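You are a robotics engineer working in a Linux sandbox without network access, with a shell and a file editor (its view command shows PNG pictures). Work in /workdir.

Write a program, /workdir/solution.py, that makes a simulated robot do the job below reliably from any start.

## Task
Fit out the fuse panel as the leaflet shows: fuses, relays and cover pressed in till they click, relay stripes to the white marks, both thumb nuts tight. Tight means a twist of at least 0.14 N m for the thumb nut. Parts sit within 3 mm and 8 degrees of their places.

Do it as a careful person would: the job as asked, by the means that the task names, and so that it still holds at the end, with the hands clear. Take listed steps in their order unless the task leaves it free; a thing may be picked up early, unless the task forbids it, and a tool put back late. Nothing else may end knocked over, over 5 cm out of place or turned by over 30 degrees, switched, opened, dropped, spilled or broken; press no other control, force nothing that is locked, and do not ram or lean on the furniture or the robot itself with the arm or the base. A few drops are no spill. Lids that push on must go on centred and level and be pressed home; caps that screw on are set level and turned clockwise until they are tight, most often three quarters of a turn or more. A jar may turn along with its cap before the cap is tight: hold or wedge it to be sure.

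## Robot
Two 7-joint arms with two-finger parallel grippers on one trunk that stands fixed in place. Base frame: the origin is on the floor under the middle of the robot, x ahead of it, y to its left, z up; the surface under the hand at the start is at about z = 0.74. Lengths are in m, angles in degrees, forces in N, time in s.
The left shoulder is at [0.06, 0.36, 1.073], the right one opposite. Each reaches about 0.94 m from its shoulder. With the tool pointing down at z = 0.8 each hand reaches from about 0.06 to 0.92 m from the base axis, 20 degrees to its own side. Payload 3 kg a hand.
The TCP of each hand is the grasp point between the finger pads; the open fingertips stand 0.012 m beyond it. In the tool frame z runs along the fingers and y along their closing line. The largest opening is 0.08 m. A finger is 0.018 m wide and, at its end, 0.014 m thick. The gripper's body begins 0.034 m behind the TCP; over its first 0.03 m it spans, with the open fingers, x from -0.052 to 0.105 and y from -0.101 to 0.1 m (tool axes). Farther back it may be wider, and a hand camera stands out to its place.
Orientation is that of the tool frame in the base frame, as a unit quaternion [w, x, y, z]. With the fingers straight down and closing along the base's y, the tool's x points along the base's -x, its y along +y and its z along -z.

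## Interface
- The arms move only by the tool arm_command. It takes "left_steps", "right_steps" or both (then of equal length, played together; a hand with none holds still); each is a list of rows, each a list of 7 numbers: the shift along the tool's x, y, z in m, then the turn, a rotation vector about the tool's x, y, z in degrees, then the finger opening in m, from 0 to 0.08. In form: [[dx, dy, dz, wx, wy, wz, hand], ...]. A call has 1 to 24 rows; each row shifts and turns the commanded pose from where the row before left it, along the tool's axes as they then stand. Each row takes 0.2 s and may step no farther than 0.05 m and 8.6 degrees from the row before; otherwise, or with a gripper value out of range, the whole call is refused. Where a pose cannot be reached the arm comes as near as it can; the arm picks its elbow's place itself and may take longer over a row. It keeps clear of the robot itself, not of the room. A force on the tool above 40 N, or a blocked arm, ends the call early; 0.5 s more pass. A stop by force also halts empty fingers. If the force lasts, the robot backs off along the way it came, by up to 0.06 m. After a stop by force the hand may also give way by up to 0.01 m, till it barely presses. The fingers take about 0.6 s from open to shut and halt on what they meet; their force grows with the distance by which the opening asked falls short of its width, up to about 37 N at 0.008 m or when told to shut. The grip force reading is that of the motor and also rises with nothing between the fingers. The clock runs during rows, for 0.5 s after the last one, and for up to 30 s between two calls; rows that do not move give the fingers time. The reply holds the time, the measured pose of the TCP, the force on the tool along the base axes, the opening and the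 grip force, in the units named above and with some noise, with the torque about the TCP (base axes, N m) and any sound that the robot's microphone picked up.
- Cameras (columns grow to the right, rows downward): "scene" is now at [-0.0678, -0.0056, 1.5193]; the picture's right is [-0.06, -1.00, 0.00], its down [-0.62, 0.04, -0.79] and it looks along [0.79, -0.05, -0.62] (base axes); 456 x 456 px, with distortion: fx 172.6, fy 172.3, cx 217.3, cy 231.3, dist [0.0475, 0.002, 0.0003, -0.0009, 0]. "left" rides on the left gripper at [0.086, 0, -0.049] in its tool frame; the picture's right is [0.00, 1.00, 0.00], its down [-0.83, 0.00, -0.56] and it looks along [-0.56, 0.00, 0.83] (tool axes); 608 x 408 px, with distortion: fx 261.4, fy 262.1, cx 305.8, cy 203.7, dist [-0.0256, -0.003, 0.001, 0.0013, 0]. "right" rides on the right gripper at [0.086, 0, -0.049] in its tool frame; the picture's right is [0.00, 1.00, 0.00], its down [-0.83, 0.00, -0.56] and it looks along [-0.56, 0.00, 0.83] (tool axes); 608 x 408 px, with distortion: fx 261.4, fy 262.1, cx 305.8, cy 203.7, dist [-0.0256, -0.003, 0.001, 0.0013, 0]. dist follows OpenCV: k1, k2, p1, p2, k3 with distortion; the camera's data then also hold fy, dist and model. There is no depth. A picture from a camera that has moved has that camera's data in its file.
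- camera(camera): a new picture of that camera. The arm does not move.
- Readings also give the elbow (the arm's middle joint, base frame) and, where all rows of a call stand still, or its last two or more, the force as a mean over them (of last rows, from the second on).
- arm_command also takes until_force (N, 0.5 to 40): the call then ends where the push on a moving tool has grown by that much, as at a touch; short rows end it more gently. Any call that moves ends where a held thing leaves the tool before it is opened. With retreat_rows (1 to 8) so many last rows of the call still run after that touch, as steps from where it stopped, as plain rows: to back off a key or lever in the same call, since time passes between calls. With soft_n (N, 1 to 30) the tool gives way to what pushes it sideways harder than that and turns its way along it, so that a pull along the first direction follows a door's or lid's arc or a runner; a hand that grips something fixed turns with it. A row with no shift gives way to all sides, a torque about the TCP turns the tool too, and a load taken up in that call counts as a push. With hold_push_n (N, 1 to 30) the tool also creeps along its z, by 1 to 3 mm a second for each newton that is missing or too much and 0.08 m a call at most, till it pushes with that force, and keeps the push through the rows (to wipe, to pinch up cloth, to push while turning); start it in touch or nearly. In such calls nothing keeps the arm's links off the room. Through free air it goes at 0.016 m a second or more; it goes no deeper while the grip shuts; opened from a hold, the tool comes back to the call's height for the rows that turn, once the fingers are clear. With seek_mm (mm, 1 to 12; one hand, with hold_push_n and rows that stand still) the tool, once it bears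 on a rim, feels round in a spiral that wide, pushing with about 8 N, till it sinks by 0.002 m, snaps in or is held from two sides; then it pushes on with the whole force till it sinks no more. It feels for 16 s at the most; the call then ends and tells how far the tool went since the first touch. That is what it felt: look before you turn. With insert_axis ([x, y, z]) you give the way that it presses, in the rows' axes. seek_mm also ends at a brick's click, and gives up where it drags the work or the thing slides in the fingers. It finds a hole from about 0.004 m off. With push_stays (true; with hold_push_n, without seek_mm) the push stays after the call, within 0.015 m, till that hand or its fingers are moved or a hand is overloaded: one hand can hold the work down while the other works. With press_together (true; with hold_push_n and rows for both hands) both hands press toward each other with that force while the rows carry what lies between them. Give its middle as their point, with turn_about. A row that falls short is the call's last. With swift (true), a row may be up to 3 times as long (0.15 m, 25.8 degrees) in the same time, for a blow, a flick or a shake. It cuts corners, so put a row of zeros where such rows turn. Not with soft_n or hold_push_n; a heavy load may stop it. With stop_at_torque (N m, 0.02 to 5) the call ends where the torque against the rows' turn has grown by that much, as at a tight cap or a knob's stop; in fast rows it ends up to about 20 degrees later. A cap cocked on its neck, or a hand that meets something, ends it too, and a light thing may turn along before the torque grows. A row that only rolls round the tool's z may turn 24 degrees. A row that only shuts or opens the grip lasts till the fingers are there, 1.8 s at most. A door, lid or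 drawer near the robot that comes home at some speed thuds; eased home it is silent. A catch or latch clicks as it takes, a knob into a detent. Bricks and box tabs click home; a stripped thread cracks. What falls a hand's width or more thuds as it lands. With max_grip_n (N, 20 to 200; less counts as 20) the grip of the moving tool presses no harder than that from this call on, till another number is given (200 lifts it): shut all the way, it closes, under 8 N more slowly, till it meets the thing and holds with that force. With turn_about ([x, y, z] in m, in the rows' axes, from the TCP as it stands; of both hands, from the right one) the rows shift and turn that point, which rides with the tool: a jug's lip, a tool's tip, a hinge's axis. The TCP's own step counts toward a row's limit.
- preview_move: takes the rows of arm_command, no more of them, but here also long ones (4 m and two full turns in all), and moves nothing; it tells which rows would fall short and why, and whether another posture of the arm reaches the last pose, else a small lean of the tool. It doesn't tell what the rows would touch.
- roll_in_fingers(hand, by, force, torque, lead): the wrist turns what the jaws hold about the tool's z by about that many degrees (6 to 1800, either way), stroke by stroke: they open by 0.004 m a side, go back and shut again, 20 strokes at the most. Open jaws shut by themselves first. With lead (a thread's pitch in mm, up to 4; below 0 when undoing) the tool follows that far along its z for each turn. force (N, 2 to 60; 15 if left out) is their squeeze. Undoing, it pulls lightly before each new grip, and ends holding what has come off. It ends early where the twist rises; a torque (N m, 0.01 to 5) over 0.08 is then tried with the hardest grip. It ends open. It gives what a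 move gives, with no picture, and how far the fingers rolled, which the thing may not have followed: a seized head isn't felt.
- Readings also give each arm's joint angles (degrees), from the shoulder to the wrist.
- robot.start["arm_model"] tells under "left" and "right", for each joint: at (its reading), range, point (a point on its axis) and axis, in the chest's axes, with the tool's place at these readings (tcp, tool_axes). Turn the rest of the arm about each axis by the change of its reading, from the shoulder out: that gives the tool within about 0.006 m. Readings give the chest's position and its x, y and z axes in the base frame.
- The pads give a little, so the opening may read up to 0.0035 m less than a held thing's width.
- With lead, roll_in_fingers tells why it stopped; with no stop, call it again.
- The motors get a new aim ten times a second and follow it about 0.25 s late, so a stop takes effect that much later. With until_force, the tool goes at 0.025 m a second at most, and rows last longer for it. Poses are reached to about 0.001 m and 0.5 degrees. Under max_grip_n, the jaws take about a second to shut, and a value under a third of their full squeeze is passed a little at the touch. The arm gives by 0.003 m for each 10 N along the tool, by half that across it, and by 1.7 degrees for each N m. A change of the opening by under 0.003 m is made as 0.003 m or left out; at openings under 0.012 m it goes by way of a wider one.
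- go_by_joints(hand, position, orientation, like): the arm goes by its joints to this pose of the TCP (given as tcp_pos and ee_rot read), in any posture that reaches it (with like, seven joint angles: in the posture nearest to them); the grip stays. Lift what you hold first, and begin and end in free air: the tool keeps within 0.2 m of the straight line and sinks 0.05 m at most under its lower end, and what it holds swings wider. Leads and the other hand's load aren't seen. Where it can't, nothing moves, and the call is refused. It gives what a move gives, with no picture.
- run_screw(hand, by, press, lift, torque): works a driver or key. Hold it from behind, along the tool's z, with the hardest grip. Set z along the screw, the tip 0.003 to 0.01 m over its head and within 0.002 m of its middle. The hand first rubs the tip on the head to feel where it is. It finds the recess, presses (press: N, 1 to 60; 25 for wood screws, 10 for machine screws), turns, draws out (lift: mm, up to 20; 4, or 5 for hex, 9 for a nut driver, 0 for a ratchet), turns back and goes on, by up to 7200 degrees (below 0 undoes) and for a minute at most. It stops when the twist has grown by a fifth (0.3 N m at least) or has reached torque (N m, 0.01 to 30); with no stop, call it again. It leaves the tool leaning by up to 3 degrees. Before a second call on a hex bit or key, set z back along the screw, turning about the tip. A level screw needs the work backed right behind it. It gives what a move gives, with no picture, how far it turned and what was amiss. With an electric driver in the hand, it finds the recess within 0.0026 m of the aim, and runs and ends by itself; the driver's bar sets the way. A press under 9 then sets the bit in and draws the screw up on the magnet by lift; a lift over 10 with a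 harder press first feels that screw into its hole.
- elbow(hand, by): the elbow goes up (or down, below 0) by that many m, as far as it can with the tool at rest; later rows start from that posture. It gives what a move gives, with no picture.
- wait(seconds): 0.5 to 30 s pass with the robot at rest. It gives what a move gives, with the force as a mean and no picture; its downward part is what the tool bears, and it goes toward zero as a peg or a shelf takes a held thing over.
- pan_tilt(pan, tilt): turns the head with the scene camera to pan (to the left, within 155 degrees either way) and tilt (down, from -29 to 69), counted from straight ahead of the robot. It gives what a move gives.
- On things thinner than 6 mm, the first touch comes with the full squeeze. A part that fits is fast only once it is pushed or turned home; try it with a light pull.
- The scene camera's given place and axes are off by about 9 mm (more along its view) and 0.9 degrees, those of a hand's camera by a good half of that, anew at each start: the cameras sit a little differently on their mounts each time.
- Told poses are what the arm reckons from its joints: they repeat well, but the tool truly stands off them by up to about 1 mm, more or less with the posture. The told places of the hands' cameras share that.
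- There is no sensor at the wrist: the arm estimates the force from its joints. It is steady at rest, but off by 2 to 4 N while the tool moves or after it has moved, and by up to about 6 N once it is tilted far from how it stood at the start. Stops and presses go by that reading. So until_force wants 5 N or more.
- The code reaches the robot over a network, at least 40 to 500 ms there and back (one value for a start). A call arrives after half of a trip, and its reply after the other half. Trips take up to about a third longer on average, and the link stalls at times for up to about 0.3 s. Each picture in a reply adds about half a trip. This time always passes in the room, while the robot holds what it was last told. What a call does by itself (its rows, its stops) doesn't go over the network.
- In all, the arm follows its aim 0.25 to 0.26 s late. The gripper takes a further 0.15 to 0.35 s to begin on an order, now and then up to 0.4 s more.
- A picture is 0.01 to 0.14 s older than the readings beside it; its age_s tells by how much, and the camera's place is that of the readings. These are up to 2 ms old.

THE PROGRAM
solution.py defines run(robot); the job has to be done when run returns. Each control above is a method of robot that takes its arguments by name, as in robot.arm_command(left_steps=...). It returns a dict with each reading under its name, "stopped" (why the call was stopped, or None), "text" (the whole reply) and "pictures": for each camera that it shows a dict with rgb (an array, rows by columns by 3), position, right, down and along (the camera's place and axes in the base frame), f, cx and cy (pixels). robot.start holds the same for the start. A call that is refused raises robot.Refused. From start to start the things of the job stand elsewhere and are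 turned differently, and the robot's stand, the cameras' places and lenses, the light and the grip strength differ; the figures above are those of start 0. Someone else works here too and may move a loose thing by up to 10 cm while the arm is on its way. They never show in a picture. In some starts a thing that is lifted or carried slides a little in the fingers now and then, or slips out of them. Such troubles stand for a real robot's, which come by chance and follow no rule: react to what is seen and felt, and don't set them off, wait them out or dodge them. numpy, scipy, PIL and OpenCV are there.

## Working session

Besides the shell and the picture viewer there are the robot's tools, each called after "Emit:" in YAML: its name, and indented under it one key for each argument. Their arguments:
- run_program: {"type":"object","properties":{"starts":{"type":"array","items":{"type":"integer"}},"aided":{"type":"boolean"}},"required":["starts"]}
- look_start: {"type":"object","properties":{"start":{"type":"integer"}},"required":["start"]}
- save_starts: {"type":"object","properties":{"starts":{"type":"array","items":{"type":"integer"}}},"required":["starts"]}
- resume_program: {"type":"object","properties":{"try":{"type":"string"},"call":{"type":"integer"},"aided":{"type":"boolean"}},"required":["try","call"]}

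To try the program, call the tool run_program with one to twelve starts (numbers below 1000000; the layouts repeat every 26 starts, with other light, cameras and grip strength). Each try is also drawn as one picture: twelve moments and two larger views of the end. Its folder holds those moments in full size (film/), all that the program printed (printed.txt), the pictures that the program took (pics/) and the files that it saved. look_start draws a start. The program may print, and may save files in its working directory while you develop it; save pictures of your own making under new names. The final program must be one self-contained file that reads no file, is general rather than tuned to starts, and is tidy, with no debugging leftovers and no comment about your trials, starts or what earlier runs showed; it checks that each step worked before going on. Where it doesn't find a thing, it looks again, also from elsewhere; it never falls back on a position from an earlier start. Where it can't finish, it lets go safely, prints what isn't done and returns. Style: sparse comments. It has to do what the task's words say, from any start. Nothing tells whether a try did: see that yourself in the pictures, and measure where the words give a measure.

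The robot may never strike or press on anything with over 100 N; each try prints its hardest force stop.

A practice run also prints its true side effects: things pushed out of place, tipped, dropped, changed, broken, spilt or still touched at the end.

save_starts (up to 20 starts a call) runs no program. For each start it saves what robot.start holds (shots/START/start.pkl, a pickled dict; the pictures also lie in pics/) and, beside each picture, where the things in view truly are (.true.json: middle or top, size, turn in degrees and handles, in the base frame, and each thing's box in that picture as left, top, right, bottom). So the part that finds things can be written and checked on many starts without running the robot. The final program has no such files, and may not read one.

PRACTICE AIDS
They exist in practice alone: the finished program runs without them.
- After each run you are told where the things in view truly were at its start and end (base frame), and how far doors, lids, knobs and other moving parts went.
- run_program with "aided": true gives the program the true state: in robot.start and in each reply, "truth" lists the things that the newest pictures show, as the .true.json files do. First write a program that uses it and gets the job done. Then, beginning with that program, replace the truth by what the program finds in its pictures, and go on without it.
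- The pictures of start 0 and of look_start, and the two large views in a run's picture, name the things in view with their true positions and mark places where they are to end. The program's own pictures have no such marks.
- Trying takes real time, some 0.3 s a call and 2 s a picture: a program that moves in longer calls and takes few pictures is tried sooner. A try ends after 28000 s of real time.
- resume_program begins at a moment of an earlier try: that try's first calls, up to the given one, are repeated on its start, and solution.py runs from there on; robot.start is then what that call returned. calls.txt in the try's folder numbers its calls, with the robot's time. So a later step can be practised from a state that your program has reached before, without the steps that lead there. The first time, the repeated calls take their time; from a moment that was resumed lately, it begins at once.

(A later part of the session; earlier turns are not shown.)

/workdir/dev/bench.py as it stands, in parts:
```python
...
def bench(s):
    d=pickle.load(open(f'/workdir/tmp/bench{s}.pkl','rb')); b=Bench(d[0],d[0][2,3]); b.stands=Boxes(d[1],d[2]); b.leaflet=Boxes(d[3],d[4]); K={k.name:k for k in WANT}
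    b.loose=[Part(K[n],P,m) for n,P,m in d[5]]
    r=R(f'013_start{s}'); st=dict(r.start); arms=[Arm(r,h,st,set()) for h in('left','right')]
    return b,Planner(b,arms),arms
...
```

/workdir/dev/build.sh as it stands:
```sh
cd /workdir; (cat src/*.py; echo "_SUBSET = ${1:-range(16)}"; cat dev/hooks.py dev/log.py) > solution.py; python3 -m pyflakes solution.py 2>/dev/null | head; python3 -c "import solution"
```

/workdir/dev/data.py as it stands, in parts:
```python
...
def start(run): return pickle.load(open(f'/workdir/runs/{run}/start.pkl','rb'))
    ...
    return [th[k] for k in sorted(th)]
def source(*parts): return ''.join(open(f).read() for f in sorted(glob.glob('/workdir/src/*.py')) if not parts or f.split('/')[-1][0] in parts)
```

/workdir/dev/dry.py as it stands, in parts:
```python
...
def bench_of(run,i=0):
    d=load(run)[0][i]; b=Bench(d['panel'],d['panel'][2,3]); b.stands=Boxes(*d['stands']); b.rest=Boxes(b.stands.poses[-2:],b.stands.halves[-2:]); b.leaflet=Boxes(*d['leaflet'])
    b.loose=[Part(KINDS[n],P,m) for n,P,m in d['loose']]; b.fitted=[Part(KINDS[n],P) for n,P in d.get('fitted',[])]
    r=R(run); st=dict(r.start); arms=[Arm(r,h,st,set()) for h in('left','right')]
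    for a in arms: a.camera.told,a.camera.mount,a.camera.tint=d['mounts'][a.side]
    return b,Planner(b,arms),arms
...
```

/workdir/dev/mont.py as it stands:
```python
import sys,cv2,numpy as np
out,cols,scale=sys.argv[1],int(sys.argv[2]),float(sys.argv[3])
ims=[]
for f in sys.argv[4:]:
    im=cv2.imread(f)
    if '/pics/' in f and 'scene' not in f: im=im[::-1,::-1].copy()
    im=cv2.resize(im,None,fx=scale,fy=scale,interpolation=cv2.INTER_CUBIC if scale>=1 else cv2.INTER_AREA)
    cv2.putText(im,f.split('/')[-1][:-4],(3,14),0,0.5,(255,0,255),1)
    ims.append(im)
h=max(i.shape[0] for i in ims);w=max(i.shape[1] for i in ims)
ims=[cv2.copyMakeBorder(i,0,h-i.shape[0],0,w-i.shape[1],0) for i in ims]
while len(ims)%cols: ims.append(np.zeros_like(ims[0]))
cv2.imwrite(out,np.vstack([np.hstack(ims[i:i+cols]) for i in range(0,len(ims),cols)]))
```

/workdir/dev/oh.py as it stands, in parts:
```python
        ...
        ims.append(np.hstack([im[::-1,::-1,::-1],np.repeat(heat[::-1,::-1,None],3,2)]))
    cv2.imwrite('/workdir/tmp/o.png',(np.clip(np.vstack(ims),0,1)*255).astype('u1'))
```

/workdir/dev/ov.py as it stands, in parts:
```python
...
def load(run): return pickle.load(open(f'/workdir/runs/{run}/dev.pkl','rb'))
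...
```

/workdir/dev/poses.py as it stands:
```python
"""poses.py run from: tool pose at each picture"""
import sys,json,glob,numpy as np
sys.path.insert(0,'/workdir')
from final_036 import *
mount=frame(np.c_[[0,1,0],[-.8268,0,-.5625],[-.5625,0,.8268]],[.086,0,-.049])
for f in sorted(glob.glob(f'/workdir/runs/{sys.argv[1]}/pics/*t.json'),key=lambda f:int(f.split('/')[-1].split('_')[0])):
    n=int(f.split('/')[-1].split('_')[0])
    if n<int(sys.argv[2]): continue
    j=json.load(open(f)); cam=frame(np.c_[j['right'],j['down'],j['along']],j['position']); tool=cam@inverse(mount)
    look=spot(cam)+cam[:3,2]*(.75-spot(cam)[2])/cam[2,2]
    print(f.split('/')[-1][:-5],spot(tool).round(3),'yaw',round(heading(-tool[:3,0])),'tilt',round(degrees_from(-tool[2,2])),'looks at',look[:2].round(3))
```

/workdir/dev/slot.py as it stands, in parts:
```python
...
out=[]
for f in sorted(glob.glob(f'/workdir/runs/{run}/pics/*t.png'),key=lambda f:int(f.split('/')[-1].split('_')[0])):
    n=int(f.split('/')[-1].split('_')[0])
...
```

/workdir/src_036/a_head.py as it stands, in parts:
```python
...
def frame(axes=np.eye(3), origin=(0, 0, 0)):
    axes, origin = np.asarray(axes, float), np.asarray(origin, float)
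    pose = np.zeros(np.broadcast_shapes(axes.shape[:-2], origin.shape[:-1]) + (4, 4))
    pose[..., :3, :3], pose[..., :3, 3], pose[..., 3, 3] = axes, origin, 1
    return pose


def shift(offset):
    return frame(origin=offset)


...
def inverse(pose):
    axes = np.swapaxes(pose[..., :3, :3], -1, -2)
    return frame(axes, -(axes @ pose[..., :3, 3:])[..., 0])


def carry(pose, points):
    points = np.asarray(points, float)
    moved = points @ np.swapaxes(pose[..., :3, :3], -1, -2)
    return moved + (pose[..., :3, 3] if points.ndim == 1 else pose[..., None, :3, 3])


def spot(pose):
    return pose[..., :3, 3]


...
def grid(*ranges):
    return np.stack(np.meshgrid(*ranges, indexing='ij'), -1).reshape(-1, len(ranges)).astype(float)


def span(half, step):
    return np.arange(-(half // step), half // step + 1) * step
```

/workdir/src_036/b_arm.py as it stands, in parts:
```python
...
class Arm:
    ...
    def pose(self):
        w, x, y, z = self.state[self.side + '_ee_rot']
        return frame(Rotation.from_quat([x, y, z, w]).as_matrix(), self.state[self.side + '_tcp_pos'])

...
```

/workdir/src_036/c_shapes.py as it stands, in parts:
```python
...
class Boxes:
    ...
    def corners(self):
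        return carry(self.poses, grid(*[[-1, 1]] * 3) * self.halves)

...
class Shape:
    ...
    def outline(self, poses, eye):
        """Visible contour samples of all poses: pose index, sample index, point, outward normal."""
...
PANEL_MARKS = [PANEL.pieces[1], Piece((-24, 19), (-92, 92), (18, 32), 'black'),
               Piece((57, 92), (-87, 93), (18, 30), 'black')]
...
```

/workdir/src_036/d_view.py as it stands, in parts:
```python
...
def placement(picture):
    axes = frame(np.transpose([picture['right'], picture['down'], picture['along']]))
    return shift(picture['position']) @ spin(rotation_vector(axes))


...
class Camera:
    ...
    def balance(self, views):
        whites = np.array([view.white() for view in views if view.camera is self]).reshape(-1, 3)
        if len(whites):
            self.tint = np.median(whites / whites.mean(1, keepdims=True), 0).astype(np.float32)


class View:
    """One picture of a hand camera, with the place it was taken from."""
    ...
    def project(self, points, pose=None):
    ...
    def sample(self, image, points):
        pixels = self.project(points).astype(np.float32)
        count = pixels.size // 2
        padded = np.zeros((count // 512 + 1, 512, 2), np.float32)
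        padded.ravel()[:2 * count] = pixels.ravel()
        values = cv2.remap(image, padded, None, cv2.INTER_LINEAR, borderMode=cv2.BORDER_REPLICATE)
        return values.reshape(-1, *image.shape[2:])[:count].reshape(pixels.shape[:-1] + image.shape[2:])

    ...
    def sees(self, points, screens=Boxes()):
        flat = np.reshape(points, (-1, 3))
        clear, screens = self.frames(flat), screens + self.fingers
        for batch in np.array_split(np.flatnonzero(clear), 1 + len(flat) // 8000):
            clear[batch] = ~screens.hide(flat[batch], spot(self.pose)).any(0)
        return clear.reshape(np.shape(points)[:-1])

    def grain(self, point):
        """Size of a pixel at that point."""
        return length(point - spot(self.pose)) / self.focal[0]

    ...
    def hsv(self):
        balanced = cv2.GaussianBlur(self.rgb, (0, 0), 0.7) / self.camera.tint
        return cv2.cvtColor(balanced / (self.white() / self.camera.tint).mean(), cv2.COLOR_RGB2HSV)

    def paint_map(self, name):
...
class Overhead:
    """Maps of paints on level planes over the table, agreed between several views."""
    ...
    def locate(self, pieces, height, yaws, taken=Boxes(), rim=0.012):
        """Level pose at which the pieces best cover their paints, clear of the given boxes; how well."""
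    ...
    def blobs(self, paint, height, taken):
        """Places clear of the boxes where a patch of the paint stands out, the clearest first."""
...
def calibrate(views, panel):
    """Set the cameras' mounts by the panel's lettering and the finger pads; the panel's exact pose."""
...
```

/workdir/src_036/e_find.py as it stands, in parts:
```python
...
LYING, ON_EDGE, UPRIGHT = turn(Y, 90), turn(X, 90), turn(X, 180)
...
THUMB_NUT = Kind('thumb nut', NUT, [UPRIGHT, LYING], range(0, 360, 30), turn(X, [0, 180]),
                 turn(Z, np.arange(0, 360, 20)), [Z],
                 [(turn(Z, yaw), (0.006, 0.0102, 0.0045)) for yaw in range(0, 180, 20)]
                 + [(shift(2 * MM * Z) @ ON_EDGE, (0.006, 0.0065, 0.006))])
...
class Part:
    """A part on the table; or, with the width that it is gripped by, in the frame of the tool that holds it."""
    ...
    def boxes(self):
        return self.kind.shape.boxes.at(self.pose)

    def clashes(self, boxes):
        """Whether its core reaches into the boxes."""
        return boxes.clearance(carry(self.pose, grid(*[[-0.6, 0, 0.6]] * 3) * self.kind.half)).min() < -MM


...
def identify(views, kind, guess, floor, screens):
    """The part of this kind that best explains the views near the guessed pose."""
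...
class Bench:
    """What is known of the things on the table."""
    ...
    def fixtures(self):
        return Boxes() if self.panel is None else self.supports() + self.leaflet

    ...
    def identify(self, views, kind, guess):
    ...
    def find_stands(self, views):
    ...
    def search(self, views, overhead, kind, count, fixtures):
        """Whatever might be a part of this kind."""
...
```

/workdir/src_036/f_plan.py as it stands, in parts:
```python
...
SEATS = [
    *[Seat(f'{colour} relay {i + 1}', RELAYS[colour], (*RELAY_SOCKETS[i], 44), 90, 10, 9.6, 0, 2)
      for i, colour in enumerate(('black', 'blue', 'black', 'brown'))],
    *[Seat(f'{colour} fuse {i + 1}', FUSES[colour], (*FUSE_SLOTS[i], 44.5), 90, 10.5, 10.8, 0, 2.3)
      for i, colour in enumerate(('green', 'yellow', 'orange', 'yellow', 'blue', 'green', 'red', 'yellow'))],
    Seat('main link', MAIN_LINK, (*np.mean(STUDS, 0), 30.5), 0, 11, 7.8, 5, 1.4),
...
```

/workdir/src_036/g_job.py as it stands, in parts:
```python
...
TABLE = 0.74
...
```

```bash
cd /workdir; dev/py dev/slot.py 037_start139 0.631 0.135 0.785 700 2000 0.04; cp tmp/s.png tmp/s139.png; dev/py dev/slot.py 037_start145 0.631 0.135 0.785 700 2000 0.04; cp tmp/s.png tmp/s145.png; P=runs/037_start147/pics; dev/py dev/mont.py tmp/m.png 2 1.2 $P/958_right.png $P/970_right.png $P/973_right.png $P/1007_right.png; dev/py dev/poses.py 037_start147 950 | head -40
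```

```text
24
24
951_right [ 0.666 -0.427  0.84 ] yaw -30 tilt 12 looks at [ 0.693 -0.442]
954_right [ 0.686 -0.456  0.844] yaw 60 tilt 1 looks at [ 0.692 -0.447]
958_right [ 0.695 -0.445  0.799] yaw 31 tilt 1 looks at [ 0.679 -0.455]
970_right [ 0.631 -0.205  0.925] yaw 30 tilt 0 looks at [ 0.689 -0.173]
973_right [ 0.722 -0.256  0.91 ] yaw 120 tilt 12 looks at [ 0.67  -0.166]
979_left [0.388 0.141 0.982] yaw -40 tilt 15 looks at [0.415 0.119]
982_left [0.464 0.425 1.001] yaw 30 tilt 15 looks at [0.499 0.447]
985_left [0.743 0.437 0.978] yaw -20 tilt 10 looks at [0.795 0.417]
988_left [0.514 0.136 1.023] yaw 0 tilt 20 looks at [0.537 0.136]
991_left [0.593 0.416 1.023] yaw 0 tilt 20 looks at [0.619 0.416]
994_left [0.755 0.267 0.995] yaw -90 tilt 25 looks at [0.755 0.271]
998_right [ 0.391 -0.144  0.973] yaw 40 tilt 15 looks at [ 0.415 -0.123]
1001_right [ 0.463 -0.429  0.992] yaw -30 tilt 15 looks at [ 0.497 -0.449]
1004_right [ 0.746 -0.44   0.969] yaw 20 tilt 10 looks at [ 0.795 -0.422]
1007_right [ 0.514 -0.14   1.015] yaw 0 tilt 20 looks at [ 0.537 -0.14 ]
1011_right [ 0.595 -0.42   1.014] yaw 0 tilt 20 looks at [ 0.617 -0.419]
1014_right [ 0.759 -0.267  0.986] yaw 90 tilt 25 looks at [ 0.758 -0.274]
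1018_left [0.69  0.134 0.923] yaw -100 tilt 8 looks at [0.673 0.037]
1021_left [0.65  0.034 0.962] yaw -150 tilt 30 looks at [0.675 0.047]
1024_left [0.591 0.027 0.923] yaw 10 tilt 8 looks at [0.688 0.044]
1028_right [ 0.692 -0.039  0.916] yaw 100 tilt 8 looks at [0.675 0.052]
1031_right [0.653 0.057 0.954] yaw 150 tilt 30 looks at [0.677 0.042]
1034_right [0.596 0.06  0.916] yaw -10 tilt 8 looks at [0.686 0.043]
1037_right [ 0.424 -0.242  0.844] yaw 90 tilt 0 looks at [ 0.424 -0.231]
1040_right [ 0.459 -0.23   0.839] yaw 180 tilt 12 looks at [ 0.429 -0.23 ]
1044_right [ 0.426 -0.229  0.8  ] yaw 74 tilt 0 looks at [ 0.421 -0.247]
1054_right [ 0.638 -0.068  0.81 ] yaw -159 tilt 0 looks at [ 0.649 -0.064]
1141_left [0.395 0.299 1.005] yaw -90 tilt 25 looks at [0.395 0.302]
1144_left [0.641 0.511 1.001] yaw 60 tilt 15 looks at [0.662 0.548]
1147_left [0.514 0.137 1.023] yaw 0 tilt 20 looks at [0.538 0.136]
1150_left [0.593 0.416 1.023] yaw 0 tilt 20 looks at [0.618 0.416]
1153_left [0.755 0.267 0.994] yaw -90 tilt 25 looks at [0.756 0.271]
1157_right [ 0.399 -0.299  0.996] yaw 90 tilt 25 looks at [ 0.398 -0.303]
1160_right [ 0.64  -0.514  0.993] yaw -60 tilt 15 looks at [ 0.659 -0.547]
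1163_right [ 0.514 -0.14   1.014] yaw 0 tilt 20 looks at [ 0.536 -0.14 ]
1166_right [ 0.594 -0.42   1.014] yaw 0 tilt 20 looks at [ 0.617 -0.421]
1169_right [ 0.759 -0.267  0.986] yaw 90 tilt 25 looks at [ 0.759 -0.274]
1173_left [0.69  0.134 0.923] yaw -100 tilt 8 looks at [0.673 0.036]
1176_left [0.65  0.034 0.963] yaw -150 tilt 30 looks at [0.674 0.047]
1180_left [0.591 0.026 0.923] yaw 10 tilt 8 looks at [0.688 0.043]
```

View /workdir/tmp/s139.png

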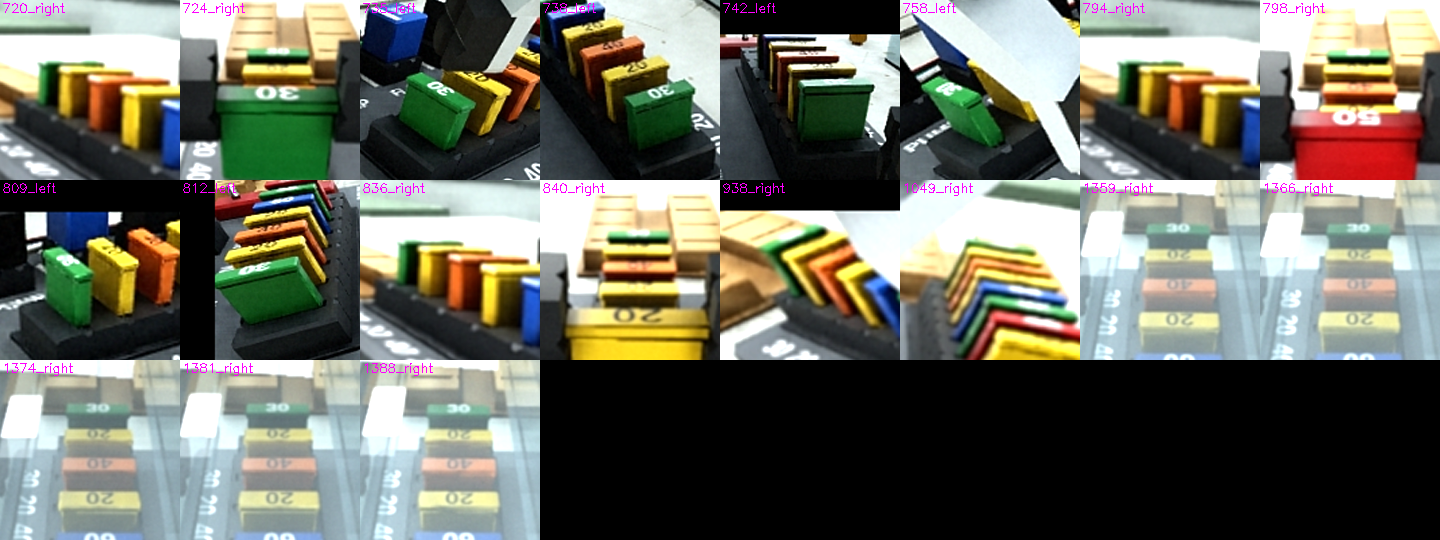

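View /workdir/tmp/s145.png

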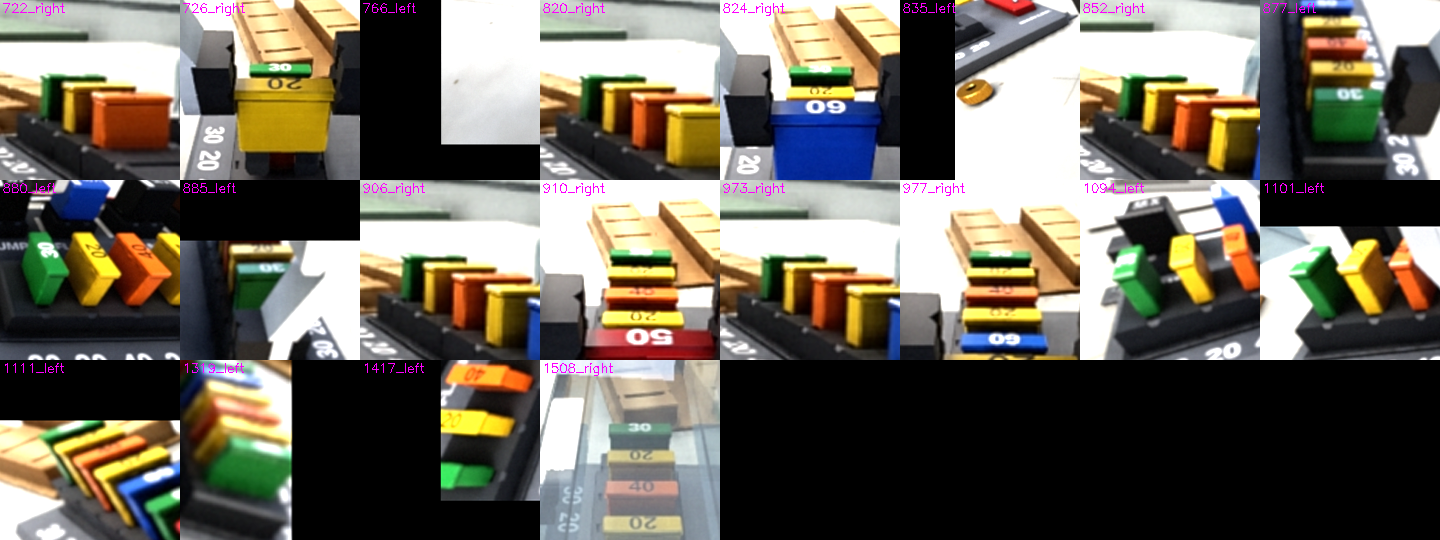

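View /workdir/tmp/m.png

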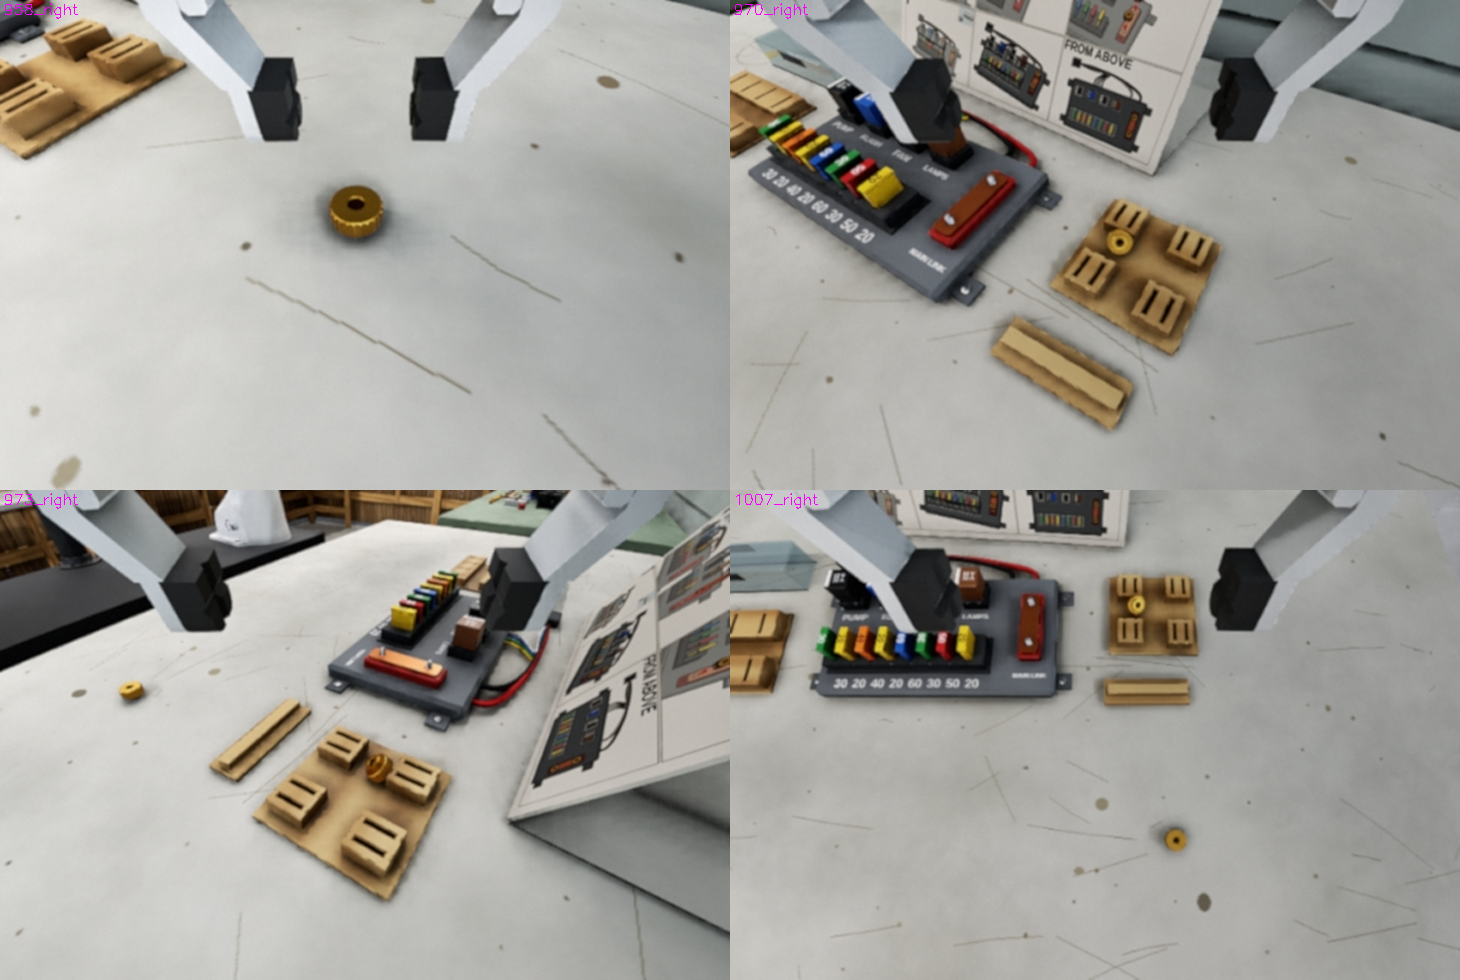

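```bash
cd /workdir
cat > dev/replay.py <<'E'
"""views and a calibrated bench from the png+json pictures of an unaided run"""
import sys,json,glob,pickle,os,types,numpy as np,cv2
src=''.join(open(f).read() for f in sorted(glob.glob('/workdir/src/*.py')))
exec(compile(src,'solution','exec'),globals())
from PIL import Image
def pic(run,name):
    j=json.load(open(f'/workdir/runs/{run}/pics/{name}.json')); j['rgb']=np.array(Image.open(f'/workdir/runs/{run}/pics/{name}.png').convert('RGB')); return j
def names(run):
    return sorted((f.split('/')[-1][:-4] for f in glob.glob(f'/workdir/runs/{run}/pics/*t.png')),key=lambda n:int(n.split('_')[0]))
MOUNT=frame(np.c_[[0,1,0],[-.8268,0,-.5625],[-.5625,0,.8268]],[.0861,0,-.0485])
class Replay:
    def __init__(s,run,start=None):
        s.run=run; s.names=names(run); s.cams={}
        for side in('left','right'):
            p=pic(run,'000_'+side)
            if start is not None:
                w,x,y,z=start[side+'_ee_rot']; tool=frame(Rotation.from_quat([x,y,z,w]).as_matrix(),start[side+'_tcp_pos'])
            else: tool=placement(p)@inverse(MOUNT)
            s.cams[side]=Camera(p,tool)
        first=[n for n in s.names if not n.startswith('000')][:12]
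        views=[s.view(n) for n in first]
        for c in s.cams.values(): c.balance(views[:6])
        panel,_=Overhead(views[:6],TABLE,cell=.005).locate(PANEL_MARKS,0,span(40,2.5))
        panel=calibrate(views,panel); s.bench=Bench(panel,panel[2,3]); s.bench.find_stands(views); s.first=views
    def view(s,n,opening=.08):
        if isinstance(n,int): n=next(m for m in s.names if int(m.split('_')[0])==n)
        return View(pic(s.run,n),s.cams[n.split('_')[1]],opening)
    def between(s,a,b): return [s.view(n) for n in s.names if a<=int(n.split('_')[0])<=b]
def show(p): return f'{p.kind.name} {spot(p.pose).round(4)} z-axis {p.pose[:3,2].round(2)} merit {p.merit:.2f}'
def overlay(views,parts,boxes=None,out='/workdir/tmp/o.png',half=.05,centre=None):
    tiles=[]
    for v in views:
        c=spot(parts[0].pose) if centre is None else centre; uv=v.project(c); k=200/(half/v.grain(c)); M=np.array([[-k,0,200+k*uv[0]],[0,-k,200+k*uv[1]]])
        im=cv2.warpAffine(np.uint8(255*v.rgb[...,::-1]),M,(400,400),flags=cv2.INTER_CUBIC)
        for p,col in zip(parts,[(255,0,255),(255,255,0),(0,255,0),(0,0,255)]):
            for q in v.project(p.kind.shape.outline(p.pose[None],spot(v.pose))[2]): cv2.circle(im,tuple(np.int32(M@np.r_[q,1])),1,col,-1)
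        if boxes is not None:
            for q in v.project(boxes.corners().reshape(-1,3)): cv2.circle(im,tuple(np.int32(M@np.r_[q,1])),2,(255,0,0),-1)
        tiles.append(im)
    while len(tiles)%min(4,len(tiles)): tiles.append(0*tiles[0])
    n=min(4,len(tiles)); cv2.imwrite(out,np.vstack([np.hstack(tiles[i:i+n]) for i in range(0,len(tiles),n)]))
E
cat > dev/t22.py <<'E'
from replay import *
r=Replay('037_start147'); b=r.bench
b.fitted=[Part(s.kind,b.panel@s.pose) for s in SEATS[:13]]
print(spot(b.panel),b.table)
true=np.array([.701,-.192,.756])
for vs in (r.between(970,973),r.between(979,1034),r.between(1141,1190)):
    if len(vs)>2: b.find_stands(vs)
    oh=Overhead(vs,b.table,b.leaflet)
    for h in(.008,.028,.048): print(h,oh.blobs('brass',h,b.fixtures())[:8].round(3).tolist())
    raw=identify(vs,THUMB_NUT,shift(true)@UPRIGHT,b.table,b.fixtures()); print('raw',show(raw),raw.clashes(b.stands))
    print('bench',show(b.identify(vs,THUMB_NUT,shift(true)@UPRIGHT)))
    for p in b.search(vs,oh,THUMB_NUT,1,b.fixtures()): print('   ',show(p))
    if len(vs)==2: overlay(vs,[raw],b.stands); two=vs
cv2.imwrite('/workdir/tmp/pm.png',np.hstack([v.paint_map('brass')[::-1,::-1] for v in two]))
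E
dev/py dev/t22.py
```

```text
[0.62897413 0.07497666 0.73938063] 0.739380625327294
0.008 [[0.698, -0.186, 0.747], [0.431, -0.231, 0.747], [0.734, -0.207, 0.747], [0.734, -0.264, 0.747], [0.746, -0.186, 0.747], [0.671, -0.207, 0.747], [0.68, -0.264, 0.747]]
0.028 [[0.701, -0.198, 0.767], [0.467, -0.24, 0.767], [0.59, -0.177, 0.767], [0.59, -0.222, 0.767], [0.668, -0.21, 0.767], [0.665, -0.261, 0.767], [0.704, -0.261, 0.767]]
0.048 [[0.626, -0.018, 0.787], [0.68, -0.201, 0.787], [0.5, -0.252, 0.787], [0.587, -0.189, 0.787], [0.587, -0.225, 0.787], [0.632, -0.252, 0.787], [0.707, -0.216, 0.787], [0.689, -0.258, 0.787]]
raw thumb nut [ 0.7026 -0.1933  0.748 ] z-axis [ 0.  0. -1.] merit 0.10 False
bench thumb nut [ 0.7026 -0.1933  0.748 ] z-axis [ 0.  0. -1.] merit 0.10
    thumb nut [ 0.7028 -0.1929  0.7513] z-axis [ 0.33  0.2  -0.92] merit 0.11
    thumb nut [ 0.4259 -0.2277  0.748 ] z-axis [-0.  0. -1.] merit 0.61
    thumb nut [ 0.7225 -0.1997  0.7496] z-axis [ 0.77 -0.64  0.  ] merit -1.00
    thumb nut [ 0.733  -0.2502  0.7496] z-axis [-0.05  1.    0.  ] merit -1.00
    thumb nut [ 0.739  -0.1885  0.7496] z-axis [-0.25 -0.97  0.  ] merit -1.00
    thumb nut [ 0.7028 -0.1929  0.7513] z-axis [ 0.33  0.2  -0.92] merit 0.11
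    thumb nut [ 0.4308 -0.2291  0.7501] z-axis [-0.21 -0.1  -0.97] merit 0.35
    thumb nut [ 0.5895 -0.1872  0.7636] z-axis [1.   0.04 0.  ] merit -0.32
    thumb nut [6.357e-01 3.000e-04 7.802e-01] z-axis [ 0.    0.17 -0.99] merit -1.00
    thumb nut [ 0.6882 -0.1936  0.7496] z-axis [-0.6 -0.8 -0. ] merit -0.24
    thumb nut [ 0.6347 -0.0186  0.7912] z-axis [-0.91  0.41  0.04] merit -0.09
0.008 [[0.425, -0.228, 0.747], [0.701, -0.192, 0.747], [0.728, -0.213, 0.747], [0.638, 0.402, 0.747], [0.644, 0.282, 0.747], [0.641, 0.339, 0.747], [0.641, 0.315, 0.747], [0.638, 0.369, 0.747]]
0.028 [[0.425, -0.228, 0.767], [0.704, -0.192, 0.767], [0.659, -0.213, 0.767], [0.674, 0.396, 0.767], [0.635, 0.396, 0.767], [0.674, 0.279, 0.767], [0.674, 0.363, 0.767]]
0.048 [[0.419, -0.222, 0.787], [0.428, -0.249, 0.787], [0.62, 0.294, 0.787], [0.683, -0.213, 0.787], [0.626, 0.399, 0.787], [0.623, 0.348, 0.787], [0.701, -0.165, 0.787]]
raw thumb nut [ 0.7023 -0.1938  0.7534] z-axis [ 0.43  0.27 -0.86] merit 0.04 False
bench thumb nut [ 0.7023 -0.1938  0.7534] z-axis [ 0.43  0.27 -0.86] merit 0.04
    thumb nut [ 0.4257 -0.2275  0.748 ] z-axis [-0.  0. -1.] merit 0.87
    thumb nut [ 0.7049 -0.1951  0.748 ] z-axis [ 0. -0. -1.] merit -1.00
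    thumb nut [ 0.7172 -0.1982  0.7496] z-axis [ 0.89 -0.46 -0.  ] merit -1.00
    thumb nut [0.6339 0.4059 0.744 ] z-axis [-0. -0.  1.] merit -1.00
    thumb nut [0.6543 0.2884 0.7496] z-axis [0.91 0.42 0.  ] merit -1.00
    thumb nut [ 0.7049 -0.1951  0.748 ] z-axis [ 0. -0. -1.] merit -1.00
    thumb nut [ 0.6697 -0.2021  0.7496] z-axis [ 0.81  0.58 -0.  ] merit -1.00
    thumb nut [ 0.4257 -0.2275  0.748 ] z-axis [-0.  0. -1.] merit 0.88
    thumb nut [ 0.6313 -0.0079  0.7676] z-axis [ 0.02 -1.    0.  ] merit -1.00
0.008 [[0.701, -0.192, 0.747], [0.728, -0.213, 0.747], [0.641, 0.306, 0.747], [0.644, 0.282, 0.747], [0.641, 0.402, 0.747], [0.641, 0.339, 0.747], [0.638, 0.363, 0.747], [0.659, -0.225, 0.747]]
0.028 [[0.704, -0.192, 0.767], [0.659, -0.213, 0.767], [0.629, 0.396, 0.767], [0.674, 0.396, 0.767], [0.677, 0.276, 0.767], [0.596, 0.396, 0.767], [0.674, 0.363, 0.767]]
0.048 [[0.638, -0.066, 0.787], [0.683, -0.21, 0.787], [0.623, 0.312, 0.787], [0.701, -0.165, 0.787], [0.704, -0.207, 0.787], [0.629, 0.372, 0.787], [0.629, 0.399, 0.787], [0.623, 0.339, 0.787]]
raw thumb nut [ 0.7036 -0.195   0.748 ] z-axis [ 0. -0. -1.] merit 0.04 False
bench thumb nut [ 0.7036 -0.195   0.748 ] z-axis [ 0. -0. -1.] merit 0.04
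    thumb nut [ 0.7039 -0.1952  0.748 ] z-axis [ 0. -0. -1.] merit 0.03
    thumb nut [ 0.7183 -0.1987  0.7496] z-axis [ 0.8  -0.59 -0.  ] merit -1.00
    thumb nut [0.6613 0.2934 0.7496] z-axis [ 1.   -0.07 -0.  ] merit -1.00
    thumb nut [0.6545 0.2961 0.7496] z-axis [ 0.76 -0.65  0.  ] merit -1.00
    thumb nut [0.652  0.3902 0.7496] z-axis [ 1. -0.  0.] merit -0.11
    thumb nut [ 0.7039 -0.1952  0.748 ] z-axis [ 0. -0. -1.] merit 0.03
    thumb nut [ 0.6698 -0.2015  0.7496] z-axis [ 0.86  0.51 -0.  ] merit -1.00
    thumb nut [0.634  0.3921 0.7496] z-axis [-0.58 -0.82 -0.  ] merit -1.00
    thumb nut [ 0.6375 -0.0676  0.7771] z-axis [-0. -0. -1.] merit -1.00
    thumb nut [ 0.6957 -0.1953  0.7496] z-axis [0.99 0.13 0.  ] merit -0.11
    thumb nut [ 0.6331 -0.0075  0.7676] z-axis [ 0.09 -1.    0.  ] merit -1.00
```

View /workdir/tmp/o.png

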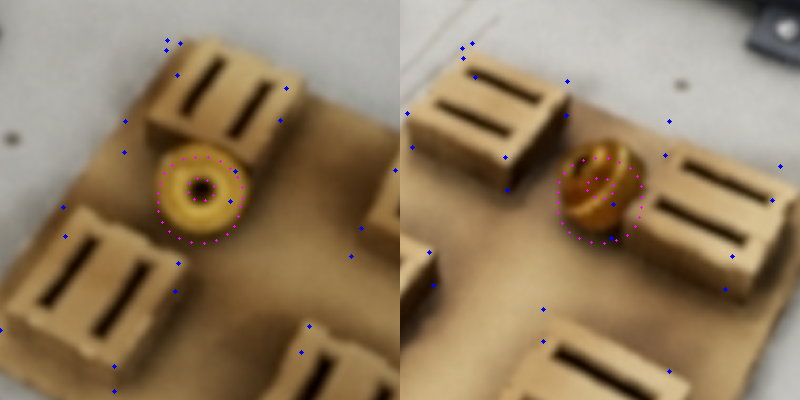

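View /workdir/tmp/pm.png

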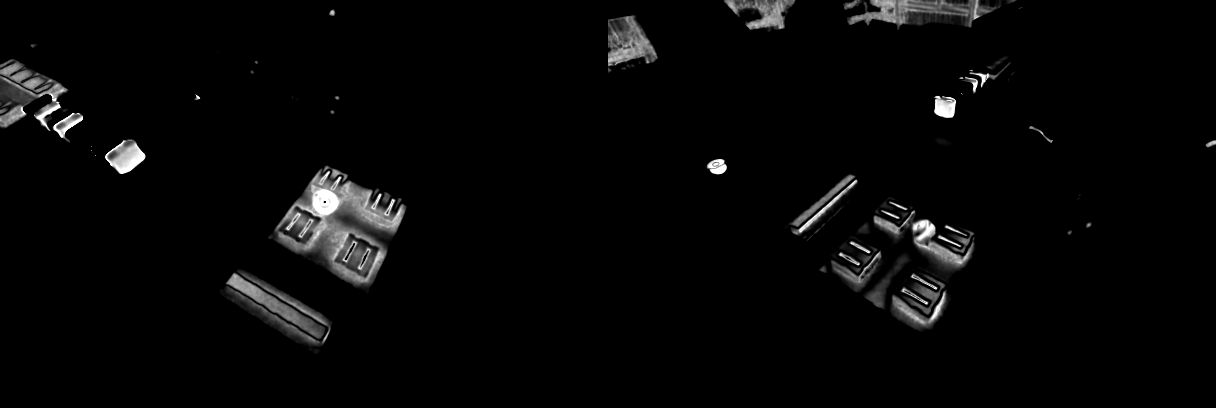

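```bash
cd /workdir; cat dev/hooks.py dev/log.py dev/data.py dev/idn.py dev/nuts.py; ls runs | awk -F_ '{print $1}' | uniq -c | tr '\n' ' '; du -sh runs; nproc; free -g
```

```text
def _hooks(log):
    import functools, sys
    g = globals(); log.views = []; log.events = []
    def fmt(v):
        if isinstance(v, Part):
            p = v.pose; return f"<{v.kind.name} m{v.merit:.2f} {np.round(spot(p)*1e3,1).tolist()} z{np.round(p[:3,2],2).tolist()} x{np.round(p[:3,0],2).tolist()} w{v.width*1e3:.1f}>"
        if isinstance(v, Grasp): return f"G(s{v.score:.1f} {v.arm.side} {fmt(v.tool)} open{v.opening*1e3:.0f} {fmt(v.load)})"
        if isinstance(v, Arm): return v.side
        if isinstance(v, (Seat, Kind)): return v.name
        if isinstance(v, np.ndarray) and v.shape == (4, 4): return f"T({np.round(spot(v)*1e3,1).tolist()} yaw{heading(-v[:3,0]):.0f} tilt{degrees_from(-v[2,2]):.0f})"
        if isinstance(v, np.ndarray) and v.size == 3: return str(np.round(v*1e3,2).tolist())
        if isinstance(v, (float, np.floating)): return f'{v:.4f}'
        if isinstance(v, (bool, np.bool_, int, str, type(None))): return str(v)
        return ''
    def wrap(owner, name, enter=False):
        f = owner[name] if isinstance(owner, dict) else owner.__dict__[name]
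        static = isinstance(f, staticmethod); f = f.__func__ if static else f
        def w(*a, **k):
            args = ' '.join(filter(None, map(fmt, a)))
            if enter: log.note('>>', name, args)
            n = log.n; t = _time.process_time()
            try: r = f(*a, **k)
            except Setback as e:
                if not hasattr(e, 'seen'):
                    e.seen = 1; log.note('!! SETBACK in', name, args, ':', e); log.events.append(f"{log.job.todo[0].name if log.job.todo else ''}@{len(log.calls)} {name}: {e}")
                raise
            if not enter or r is not None: log.note('<<', name, '' if enter else args, '=', fmt(r))
            if name in ('find_held', 'follow') and r is not None: log.views.append((name, a[0].n, a[0].pose, a[0].opening, r.kind.name, a[0].tool @ r.pose if name == 'find_held' else r.pose, r.merit, a[1].pose))
            if name == 'inspect' and r is not None:
                for v in log.last[-2:]: log.views.append((name, v.n, v.pose, v.opening, r.kind.name, r.pose, r.merit, a[1].pose))
            if name == 'survey' and log.job.surveys == 1: SEATS[:] = [SEATS[i] for i in _SUBSET]; log.job.todo = list(SEATS)
            if name in ('survey', 'fit'): dump()
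            if name == 'survey': log.note('   stock', *[fmt(p) + '\n' for p in log.job.bench.loose])
            if name in ('lay_down','drag'): log.events.append(name[:4])
            if name == 'survey' and log.job.surveys > 1: log.events.append('survey')
            return r
        if isinstance(owner, dict): owner[name] = w
        else: setattr(owner, name, staticmethod(w) if static else w)
    def dump():
        j = log.job; b = j.bench
        log.states.append(dict(call=len(log.calls), panel=b.panel, stands=(b.stands.poses, b.stands.halves), leaflet=(b.leaflet.poses, b.leaflet.halves), loose=[(p.kind.name, p.pose, p.merit) for p in b.loose], todo=len(j.todo), fitted=[(p.kind.name, p.pose) for p in b.fitted], mounts={a.side: (a.camera.told, a.camera.mount, a.camera.tint) for a in j.arms}))
        _pickle.dump((log.states, log.views), open('dev.pkl', 'wb'))
    log.states = []; log.last = []; log.dump = dump
    for n in 'survey inspect drag pick lay_down hand_over press_in lay_link screw_down screw_on recheck stand_over fit put_aside stand_down prod'.split(): wrap(Job, n, True)
    for n in ('find_held', 'follow', 'panel_offset', 'calibrate'): wrap(g, n)
    wrap(Bench, 'identify') if 0 else None
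    grasp = Planner.grasp
    def grasp2(s, part, seat=None, failed=None):
        r = grasp(s, part, seat, failed or ())
        if failed is not None: log.note('   grasp', fmt(r))
        return r
    Planner.grasp = grasp2
    look = Arm.look
    def look2(s):
        v = look(s); v.n = log.n - 1; log.last = log.last[-2:] + [v]; return v
    Arm.look = look2
    init = Job.__init__
    def init2(s, robot): log.job = s; init(s, robot)
    Job.__init__ = init2
    def finish():
        j = log.job; dump(); print('EV', '; '.join(e for e in log.events if not ('_dropped' in g and 'slipped' in e and '_in: ' in e))[:700])
        if j.bench.panel is not None:
            a = j.arms[1]
            for d, yaw, pitch in ((0.2, 0, 0), (0.2, 110, -15)):
                j.bring(a, aimed(a, carry(j.bench.panel, [.03, -.03, .04]), d + .03, yaw, pitch)); a.grip(.08); a.look()
            j.park(a)
    log.finish = finish


# ---- development logging (never part of the final program)
import pickle as _pickle, time as _time, traceback as _tb
class _Logged:
    def __init__(s, robot):
        s._r = robot; s.start = robot.start; s.Refused = robot.Refused; s.calls = []; s.n = 0; s.t = 0
        s.f = open('trace.txt', 'w'); s.t0 = _time.time()
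        _pickle.dump(robot.start, open('start.pkl', 'wb'))
    def note(s, *a):
        print(f'[{len(s.calls)}]', *a, file=s.f, flush=True)
    def __getattr__(s, name):
        def call(**k):
            try:
                r = getattr(s._r, name)(**k)
            except s.Refused as e:
                s.note('REFUSED', name, str(e)[:300]); raise
            rec = {a: b for a, b in r.items() if a != 'pictures'}
            rec['call'] = name; rec['args'] = k
            if name == 'camera':
                p = dict(r['pictures'][k['camera']]); p.pop('rgb'); rec['picture'] = p; rec['n'] = s.n
                _pickle.dump(r['pictures'][k['camera']], open(f'p{s.n:03d}.pkl', 'wb'))
                s.calls.append(rec); s.note('  picture', s.n, k['camera']); s.n += 1
            else:
                h = k.get('hand') or ('left' if 'left_steps' in k else 'right')
                txt = ' | '.join(l for l in r['text'].split('\n') if not l.startswith(('left_', 'right_', 'chest', 'head', 'time_s', 'left joints', 'right joints', 'stops so far')))
                rows = k.get(h + '_steps', [])
                opt = {a: b for a, b in k.items() if not a.endswith('_steps') and a not in ('hand', 'position', 'orientation', 'like')}
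                s.calls.append(rec)
                s.note(' ', name[:6], h[0], len(rows), rows[-1][6] if rows else '', opt or '', 't', r.get('time_s'), r.get(h + '_tcp_pos'), 'F', r.get(h + '_force'), 'Mz', r.get(h + '_moment', [0] * 3)[2], 'w', r.get(h + '_grip_width'),
                       'q', [round(v) for v in r.get(h + '_joint angles', [])], ('like ' + str([round(v) for v in k['like']])) if 'like' in k else '', txt.replace('the commanded pose now lies on the row','').replace('the force on the tool changed by as much as was asked','FORCE')[:200])
            return r
        return call
_run = run
def run(robot):
    global _LOG
    _LOG = _Logged(robot)
    try:
        _hooks(_LOG) if '_hooks' in globals() else None
        _run(_LOG)
        _LOG.finish() if '_hooks' in globals() else None
    except Exception:
        _LOG.note(_tb.format_exc()); print(_tb.format_exc()[-900:]); _LOG.dump() if '_hooks' in globals() else None
    finally:
        _LOG.note('real', round(_time.time() - _LOG.t0), 'cpu', round(_time.process_time()))
        _pickle.dump(_LOG.calls, open('calls.pkl', 'wb')); _LOG.f.close()
import pickle,glob,sys,numpy as np,cv2,time
sys.path.insert(0,'/workdir/dev')
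from truth import truth
np.set_printoptions(suppress=True,precision=2,linewidth=200)
def calls(run): return pickle.load(open(f'/workdir/runs/{run}/calls.pkl','rb'))
def start(run): return pickle.load(open(f'/workdir/runs/{run}/start.pkl','rb'))
def pic(run,n): return pickle.load(open(f'/workdir/runs/{run}/p{n:03d}.pkl','rb'))
def alltruth(run):
    th={}
    for c in calls(run):
        for t in c.get('truth',[]): th[(t['name'],tuple(t['centre']))]=t
    return [th[k] for k in sorted(th)]
def source(*parts): return ''.join(open(f).read() for f in sorted(glob.glob('/workdir/src/*.py')) if not parts or f.split('/')[-1][0] in parts)
"""idn.py family runs...: redo the logged close inspections with the current code; errors vs truth"""
from dry import *
import os
fam=sys.argv[1]; out=[]; bad=[]
for run in map(os.path.basename,sys.argv[2:]):
    if not os.path.exists(f'/workdir/runs/{run}/calls.pkl'): continue
    S,V=load(run); cs=calls(run); idx={c['n']:i for i,c in enumerate(cs) if 'n' in c}
    I=[v for v in V if v[0]=='inspect' and KINDS[v[4]].family==fam]
    for a,c in zip(I[::2],I[1::2]):
        k=KINDS[a[4]]; t=true_at(cs,idx[c[1]],a[4],spot(a[5]))
        if not t or length(spot(a[5])-t['centre'])>.02: continue
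        b=bench_of(run,max([0]+[i for i,s in enumerate(S) if s['call']<=idx[a[1]]]))[0]
        prior=a[7] if apart(a[7],a[5])[0]<.025 else a[5]
        p=b.identify([view(run,x[1],S) for x in(a,c)],k,prior); e=length(middle(k,p.pose)-t['centre'])*1e3; tl=degrees_from(-p.pose[2,2])
        out.append((e,abs(tl-t['tilt']),p.merit,a[6]))
        if e>3.2 or abs(tl-t['tilt'])>15 or p.merit<.6: bad.append(f"{run[1:3]}/{run[9:]}#{a[1]} e{e:.1f} tilt{tl:.0f}/{t['tilt']} m{p.merit:.2f}({a[6]:.2f})")
o=np.array(out); print(len(o),'median',np.median(o,0),'p10',np.percentile(o[:,2:],10,axis=0)); print('; '.join(bad))
"""nuts.py runs: strokes of each nut (g=grip, angle, * = torque stop, Mz change), prod height, true z"""
from ov import *
import glob,os
def pose(c,h):
    w,x,y,z=c[h+'_ee_rot']; return frame(Rotation.from_quat([x,y,z,w]).as_matrix(),c[h+'_tcp_pos'])
for run in sys.argv[1:]:
    run=os.path.basename(run); cs=calls(run); panel=load(run)[0][-1]['panel']; row=[]; tot=0; g=0
    for i,c in enumerate(cs):
        a=c['args']; h='left' if 'left_steps' in a else 'right'
        if 'max_grip_n' in a: g=a['max_grip_n']
        if 'stop_at_torque' in a:
            p=cs[i-1]; d=(heading((inverse(pose(p,h))@pose(c,h))[:3,0])+10)%360-10; tot+=d
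            if c['stopped'] or g>100 or tot>1500: row.append(f"{'F' if g>100 else ''}{d:.0f}{'*' if c['stopped'] else ''}({c[h+'_moment'][2]-p[h+'_moment'][2]:+.2f})".replace('0.','.'))
            else: row.append('-')
        if a.get('until_force')==7 and row and c[h+'_grip_width']<.002:
            print(run[1:3]+'/'+run[9:],f"{tot:.0f} h{(c[h+'_tcp_pos'][2]-panel[2,3]-.045-FINGERTIP)*1e3:.1f}",' '.join(row)[-150:]); row=[]; tot=0
      1 002       1 004       1 005       2 006       1 007       1 008       1 009       1 010       1 011       1 012      12 013       1 014       1 015       2 016       3 017       2 018       9 019       3 020      12 021       9 022       5 023       6 024       9 025       9 026       9 027       4 028       1 029       4 030       4 031       5 032       9 033       3 034       5 035       9 036       9 037 13G	runs
2
               total        used        free      shared  buff/cache   available
Mem:               3           0           3           0           0           3
Swap:              0           0           0
```

```bash
cd /workdir; cat dev/dry.py; cat > dev/t23.py <<'E'
"""hue/saturation of nuts and racks"""
from dry import *
import os,matplotlib; matplotlib.use('Agg'); import matplotlib.pyplot as plt
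runs=[os.path.basename(r) for r in sorted(glob.glob('/workdir/runs/02[25]_*'))]
fig,ax=plt.subplots(4,9,figsize=(22,10)); i=0
for run in runs:
    try: S,V=load(run)
    except Exception: continue
    I=[v for v in V if v[0]=='inspect' and v[4]=='thumb nut']
    if not I: continue
    b=bench_of(run,0)[0]; nut=[]; wood=[]
    for x in I:
        v=view(run,x[1],S); pts=carry(x[5],np.array([[r*np.cos(a),r*np.sin(a),z] for r,z in((.0055,-.0045),(.008,-.0045),(.009,0)) for a in np.arange(0,6.28,.2)]))
        nut.append(v.sample(v.hsv(),pts))
    for n in range(12):
        v=view(run,n,S)
        for pose,half in zip(b.stands.poses,b.stands.halves[:,0]):
            pts=carry(pose,np.c_[np.random.uniform(-.85,.85,(25,2)),np.ones(25)]*half); pts=pts[v.sees(pts)]
            if len(pts): wood.append(v.sample(v.hsv(),pts))
    nut,wood=np.vstack(nut),np.vstack(wood)
    for row,(p,q) in enumerate(((0,1),(2,1))):
        a=ax[2*(i//9)+row,i%9]; a.plot(wood[:,p],wood[:,q],'b.',ms=1); a.plot(nut[:,p],nut[:,q],'r.',ms=1.5); a.set_ylim(0,1); a.set_xlim((20,60) if p==0 else (0,1.6)); a.set_title(run); a.grid()
    i+=1
    if i==18: break
plt.tight_layout(); plt.savefig('/workdir/tmp/h.png',dpi=75)
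E
dev/py dev/t23.py
```

```text
"""dry.py runs...: survey stock vs truth, and planner scores offline"""
from acc import *
class R:
    def __init__(s,run): s.start=start(run)
def bench_of(run,i=0):
    d=load(run)[0][i]; b=Bench(d['panel'],d['panel'][2,3]); b.stands=Boxes(*d['stands']); b.rest=Boxes(b.stands.poses[-2:],b.stands.halves[-2:]); b.leaflet=Boxes(*d['leaflet'])
    b.loose=[Part(KINDS[n],P,m) for n,P,m in d['loose']]; b.fitted=[Part(KINDS[n],P) for n,P in d.get('fitted',[])]
    r=R(run); st=dict(r.start); arms=[Arm(r,h,st,set()) for h in('left','right')]
    for a in arms: a.camera.told,a.camera.mount,a.camera.tint=d['mounts'][a.side]
    return b,Planner(b,arms),arms
if __name__=='__main__':
  for run in sys.argv[1:]:
    b,pl,arms=bench_of(run); T=truth(int(run.split('start')[1])%26); row=[]; used=set()
    for p in b.loose:
        c=[t for t in T if t['name']==p.kind.name]; m=middle(p.kind,p.pose); tt=min(c,key=lambda t:length(t['centre']-m)); d=length(tt['centre']-m)*1e3
        if d<15: used.add(id(tt))
        seat=[s for s in SEATS if s.kind is p.kind][0]; g=pl.grasp(p,seat); on=g is not None and pl.can_finish(g.arm,g.load,seat)
        if d>3 or p.merit<.7 or not on or g.score<1.5: row.append(f"{p.kind.name} {np.round(m[:2]*100).astype(int)} m{p.merit:.2f} d{d:.1f} "+(f"s{g.score:.1f}{'' if on else ' lay'}" if g else 'NOGRASP'))
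    row+=[f"MISSED {t['name']} {t['centre']}" for t in T if id(t) not in used]
    print(run,len(b.loose),' | '.join(row),flush=True)Traceback (most recent call last):
  File "/workdir/dev/t23.py", line 3, in <module>
    import os,matplotlib; matplotlib.use('Agg'); import matplotlib.pyplot as plt
    ^^^^^^^^^^^^^^^^^^^^
ModuleNotFoundError: No module named 'matplotlib'
```

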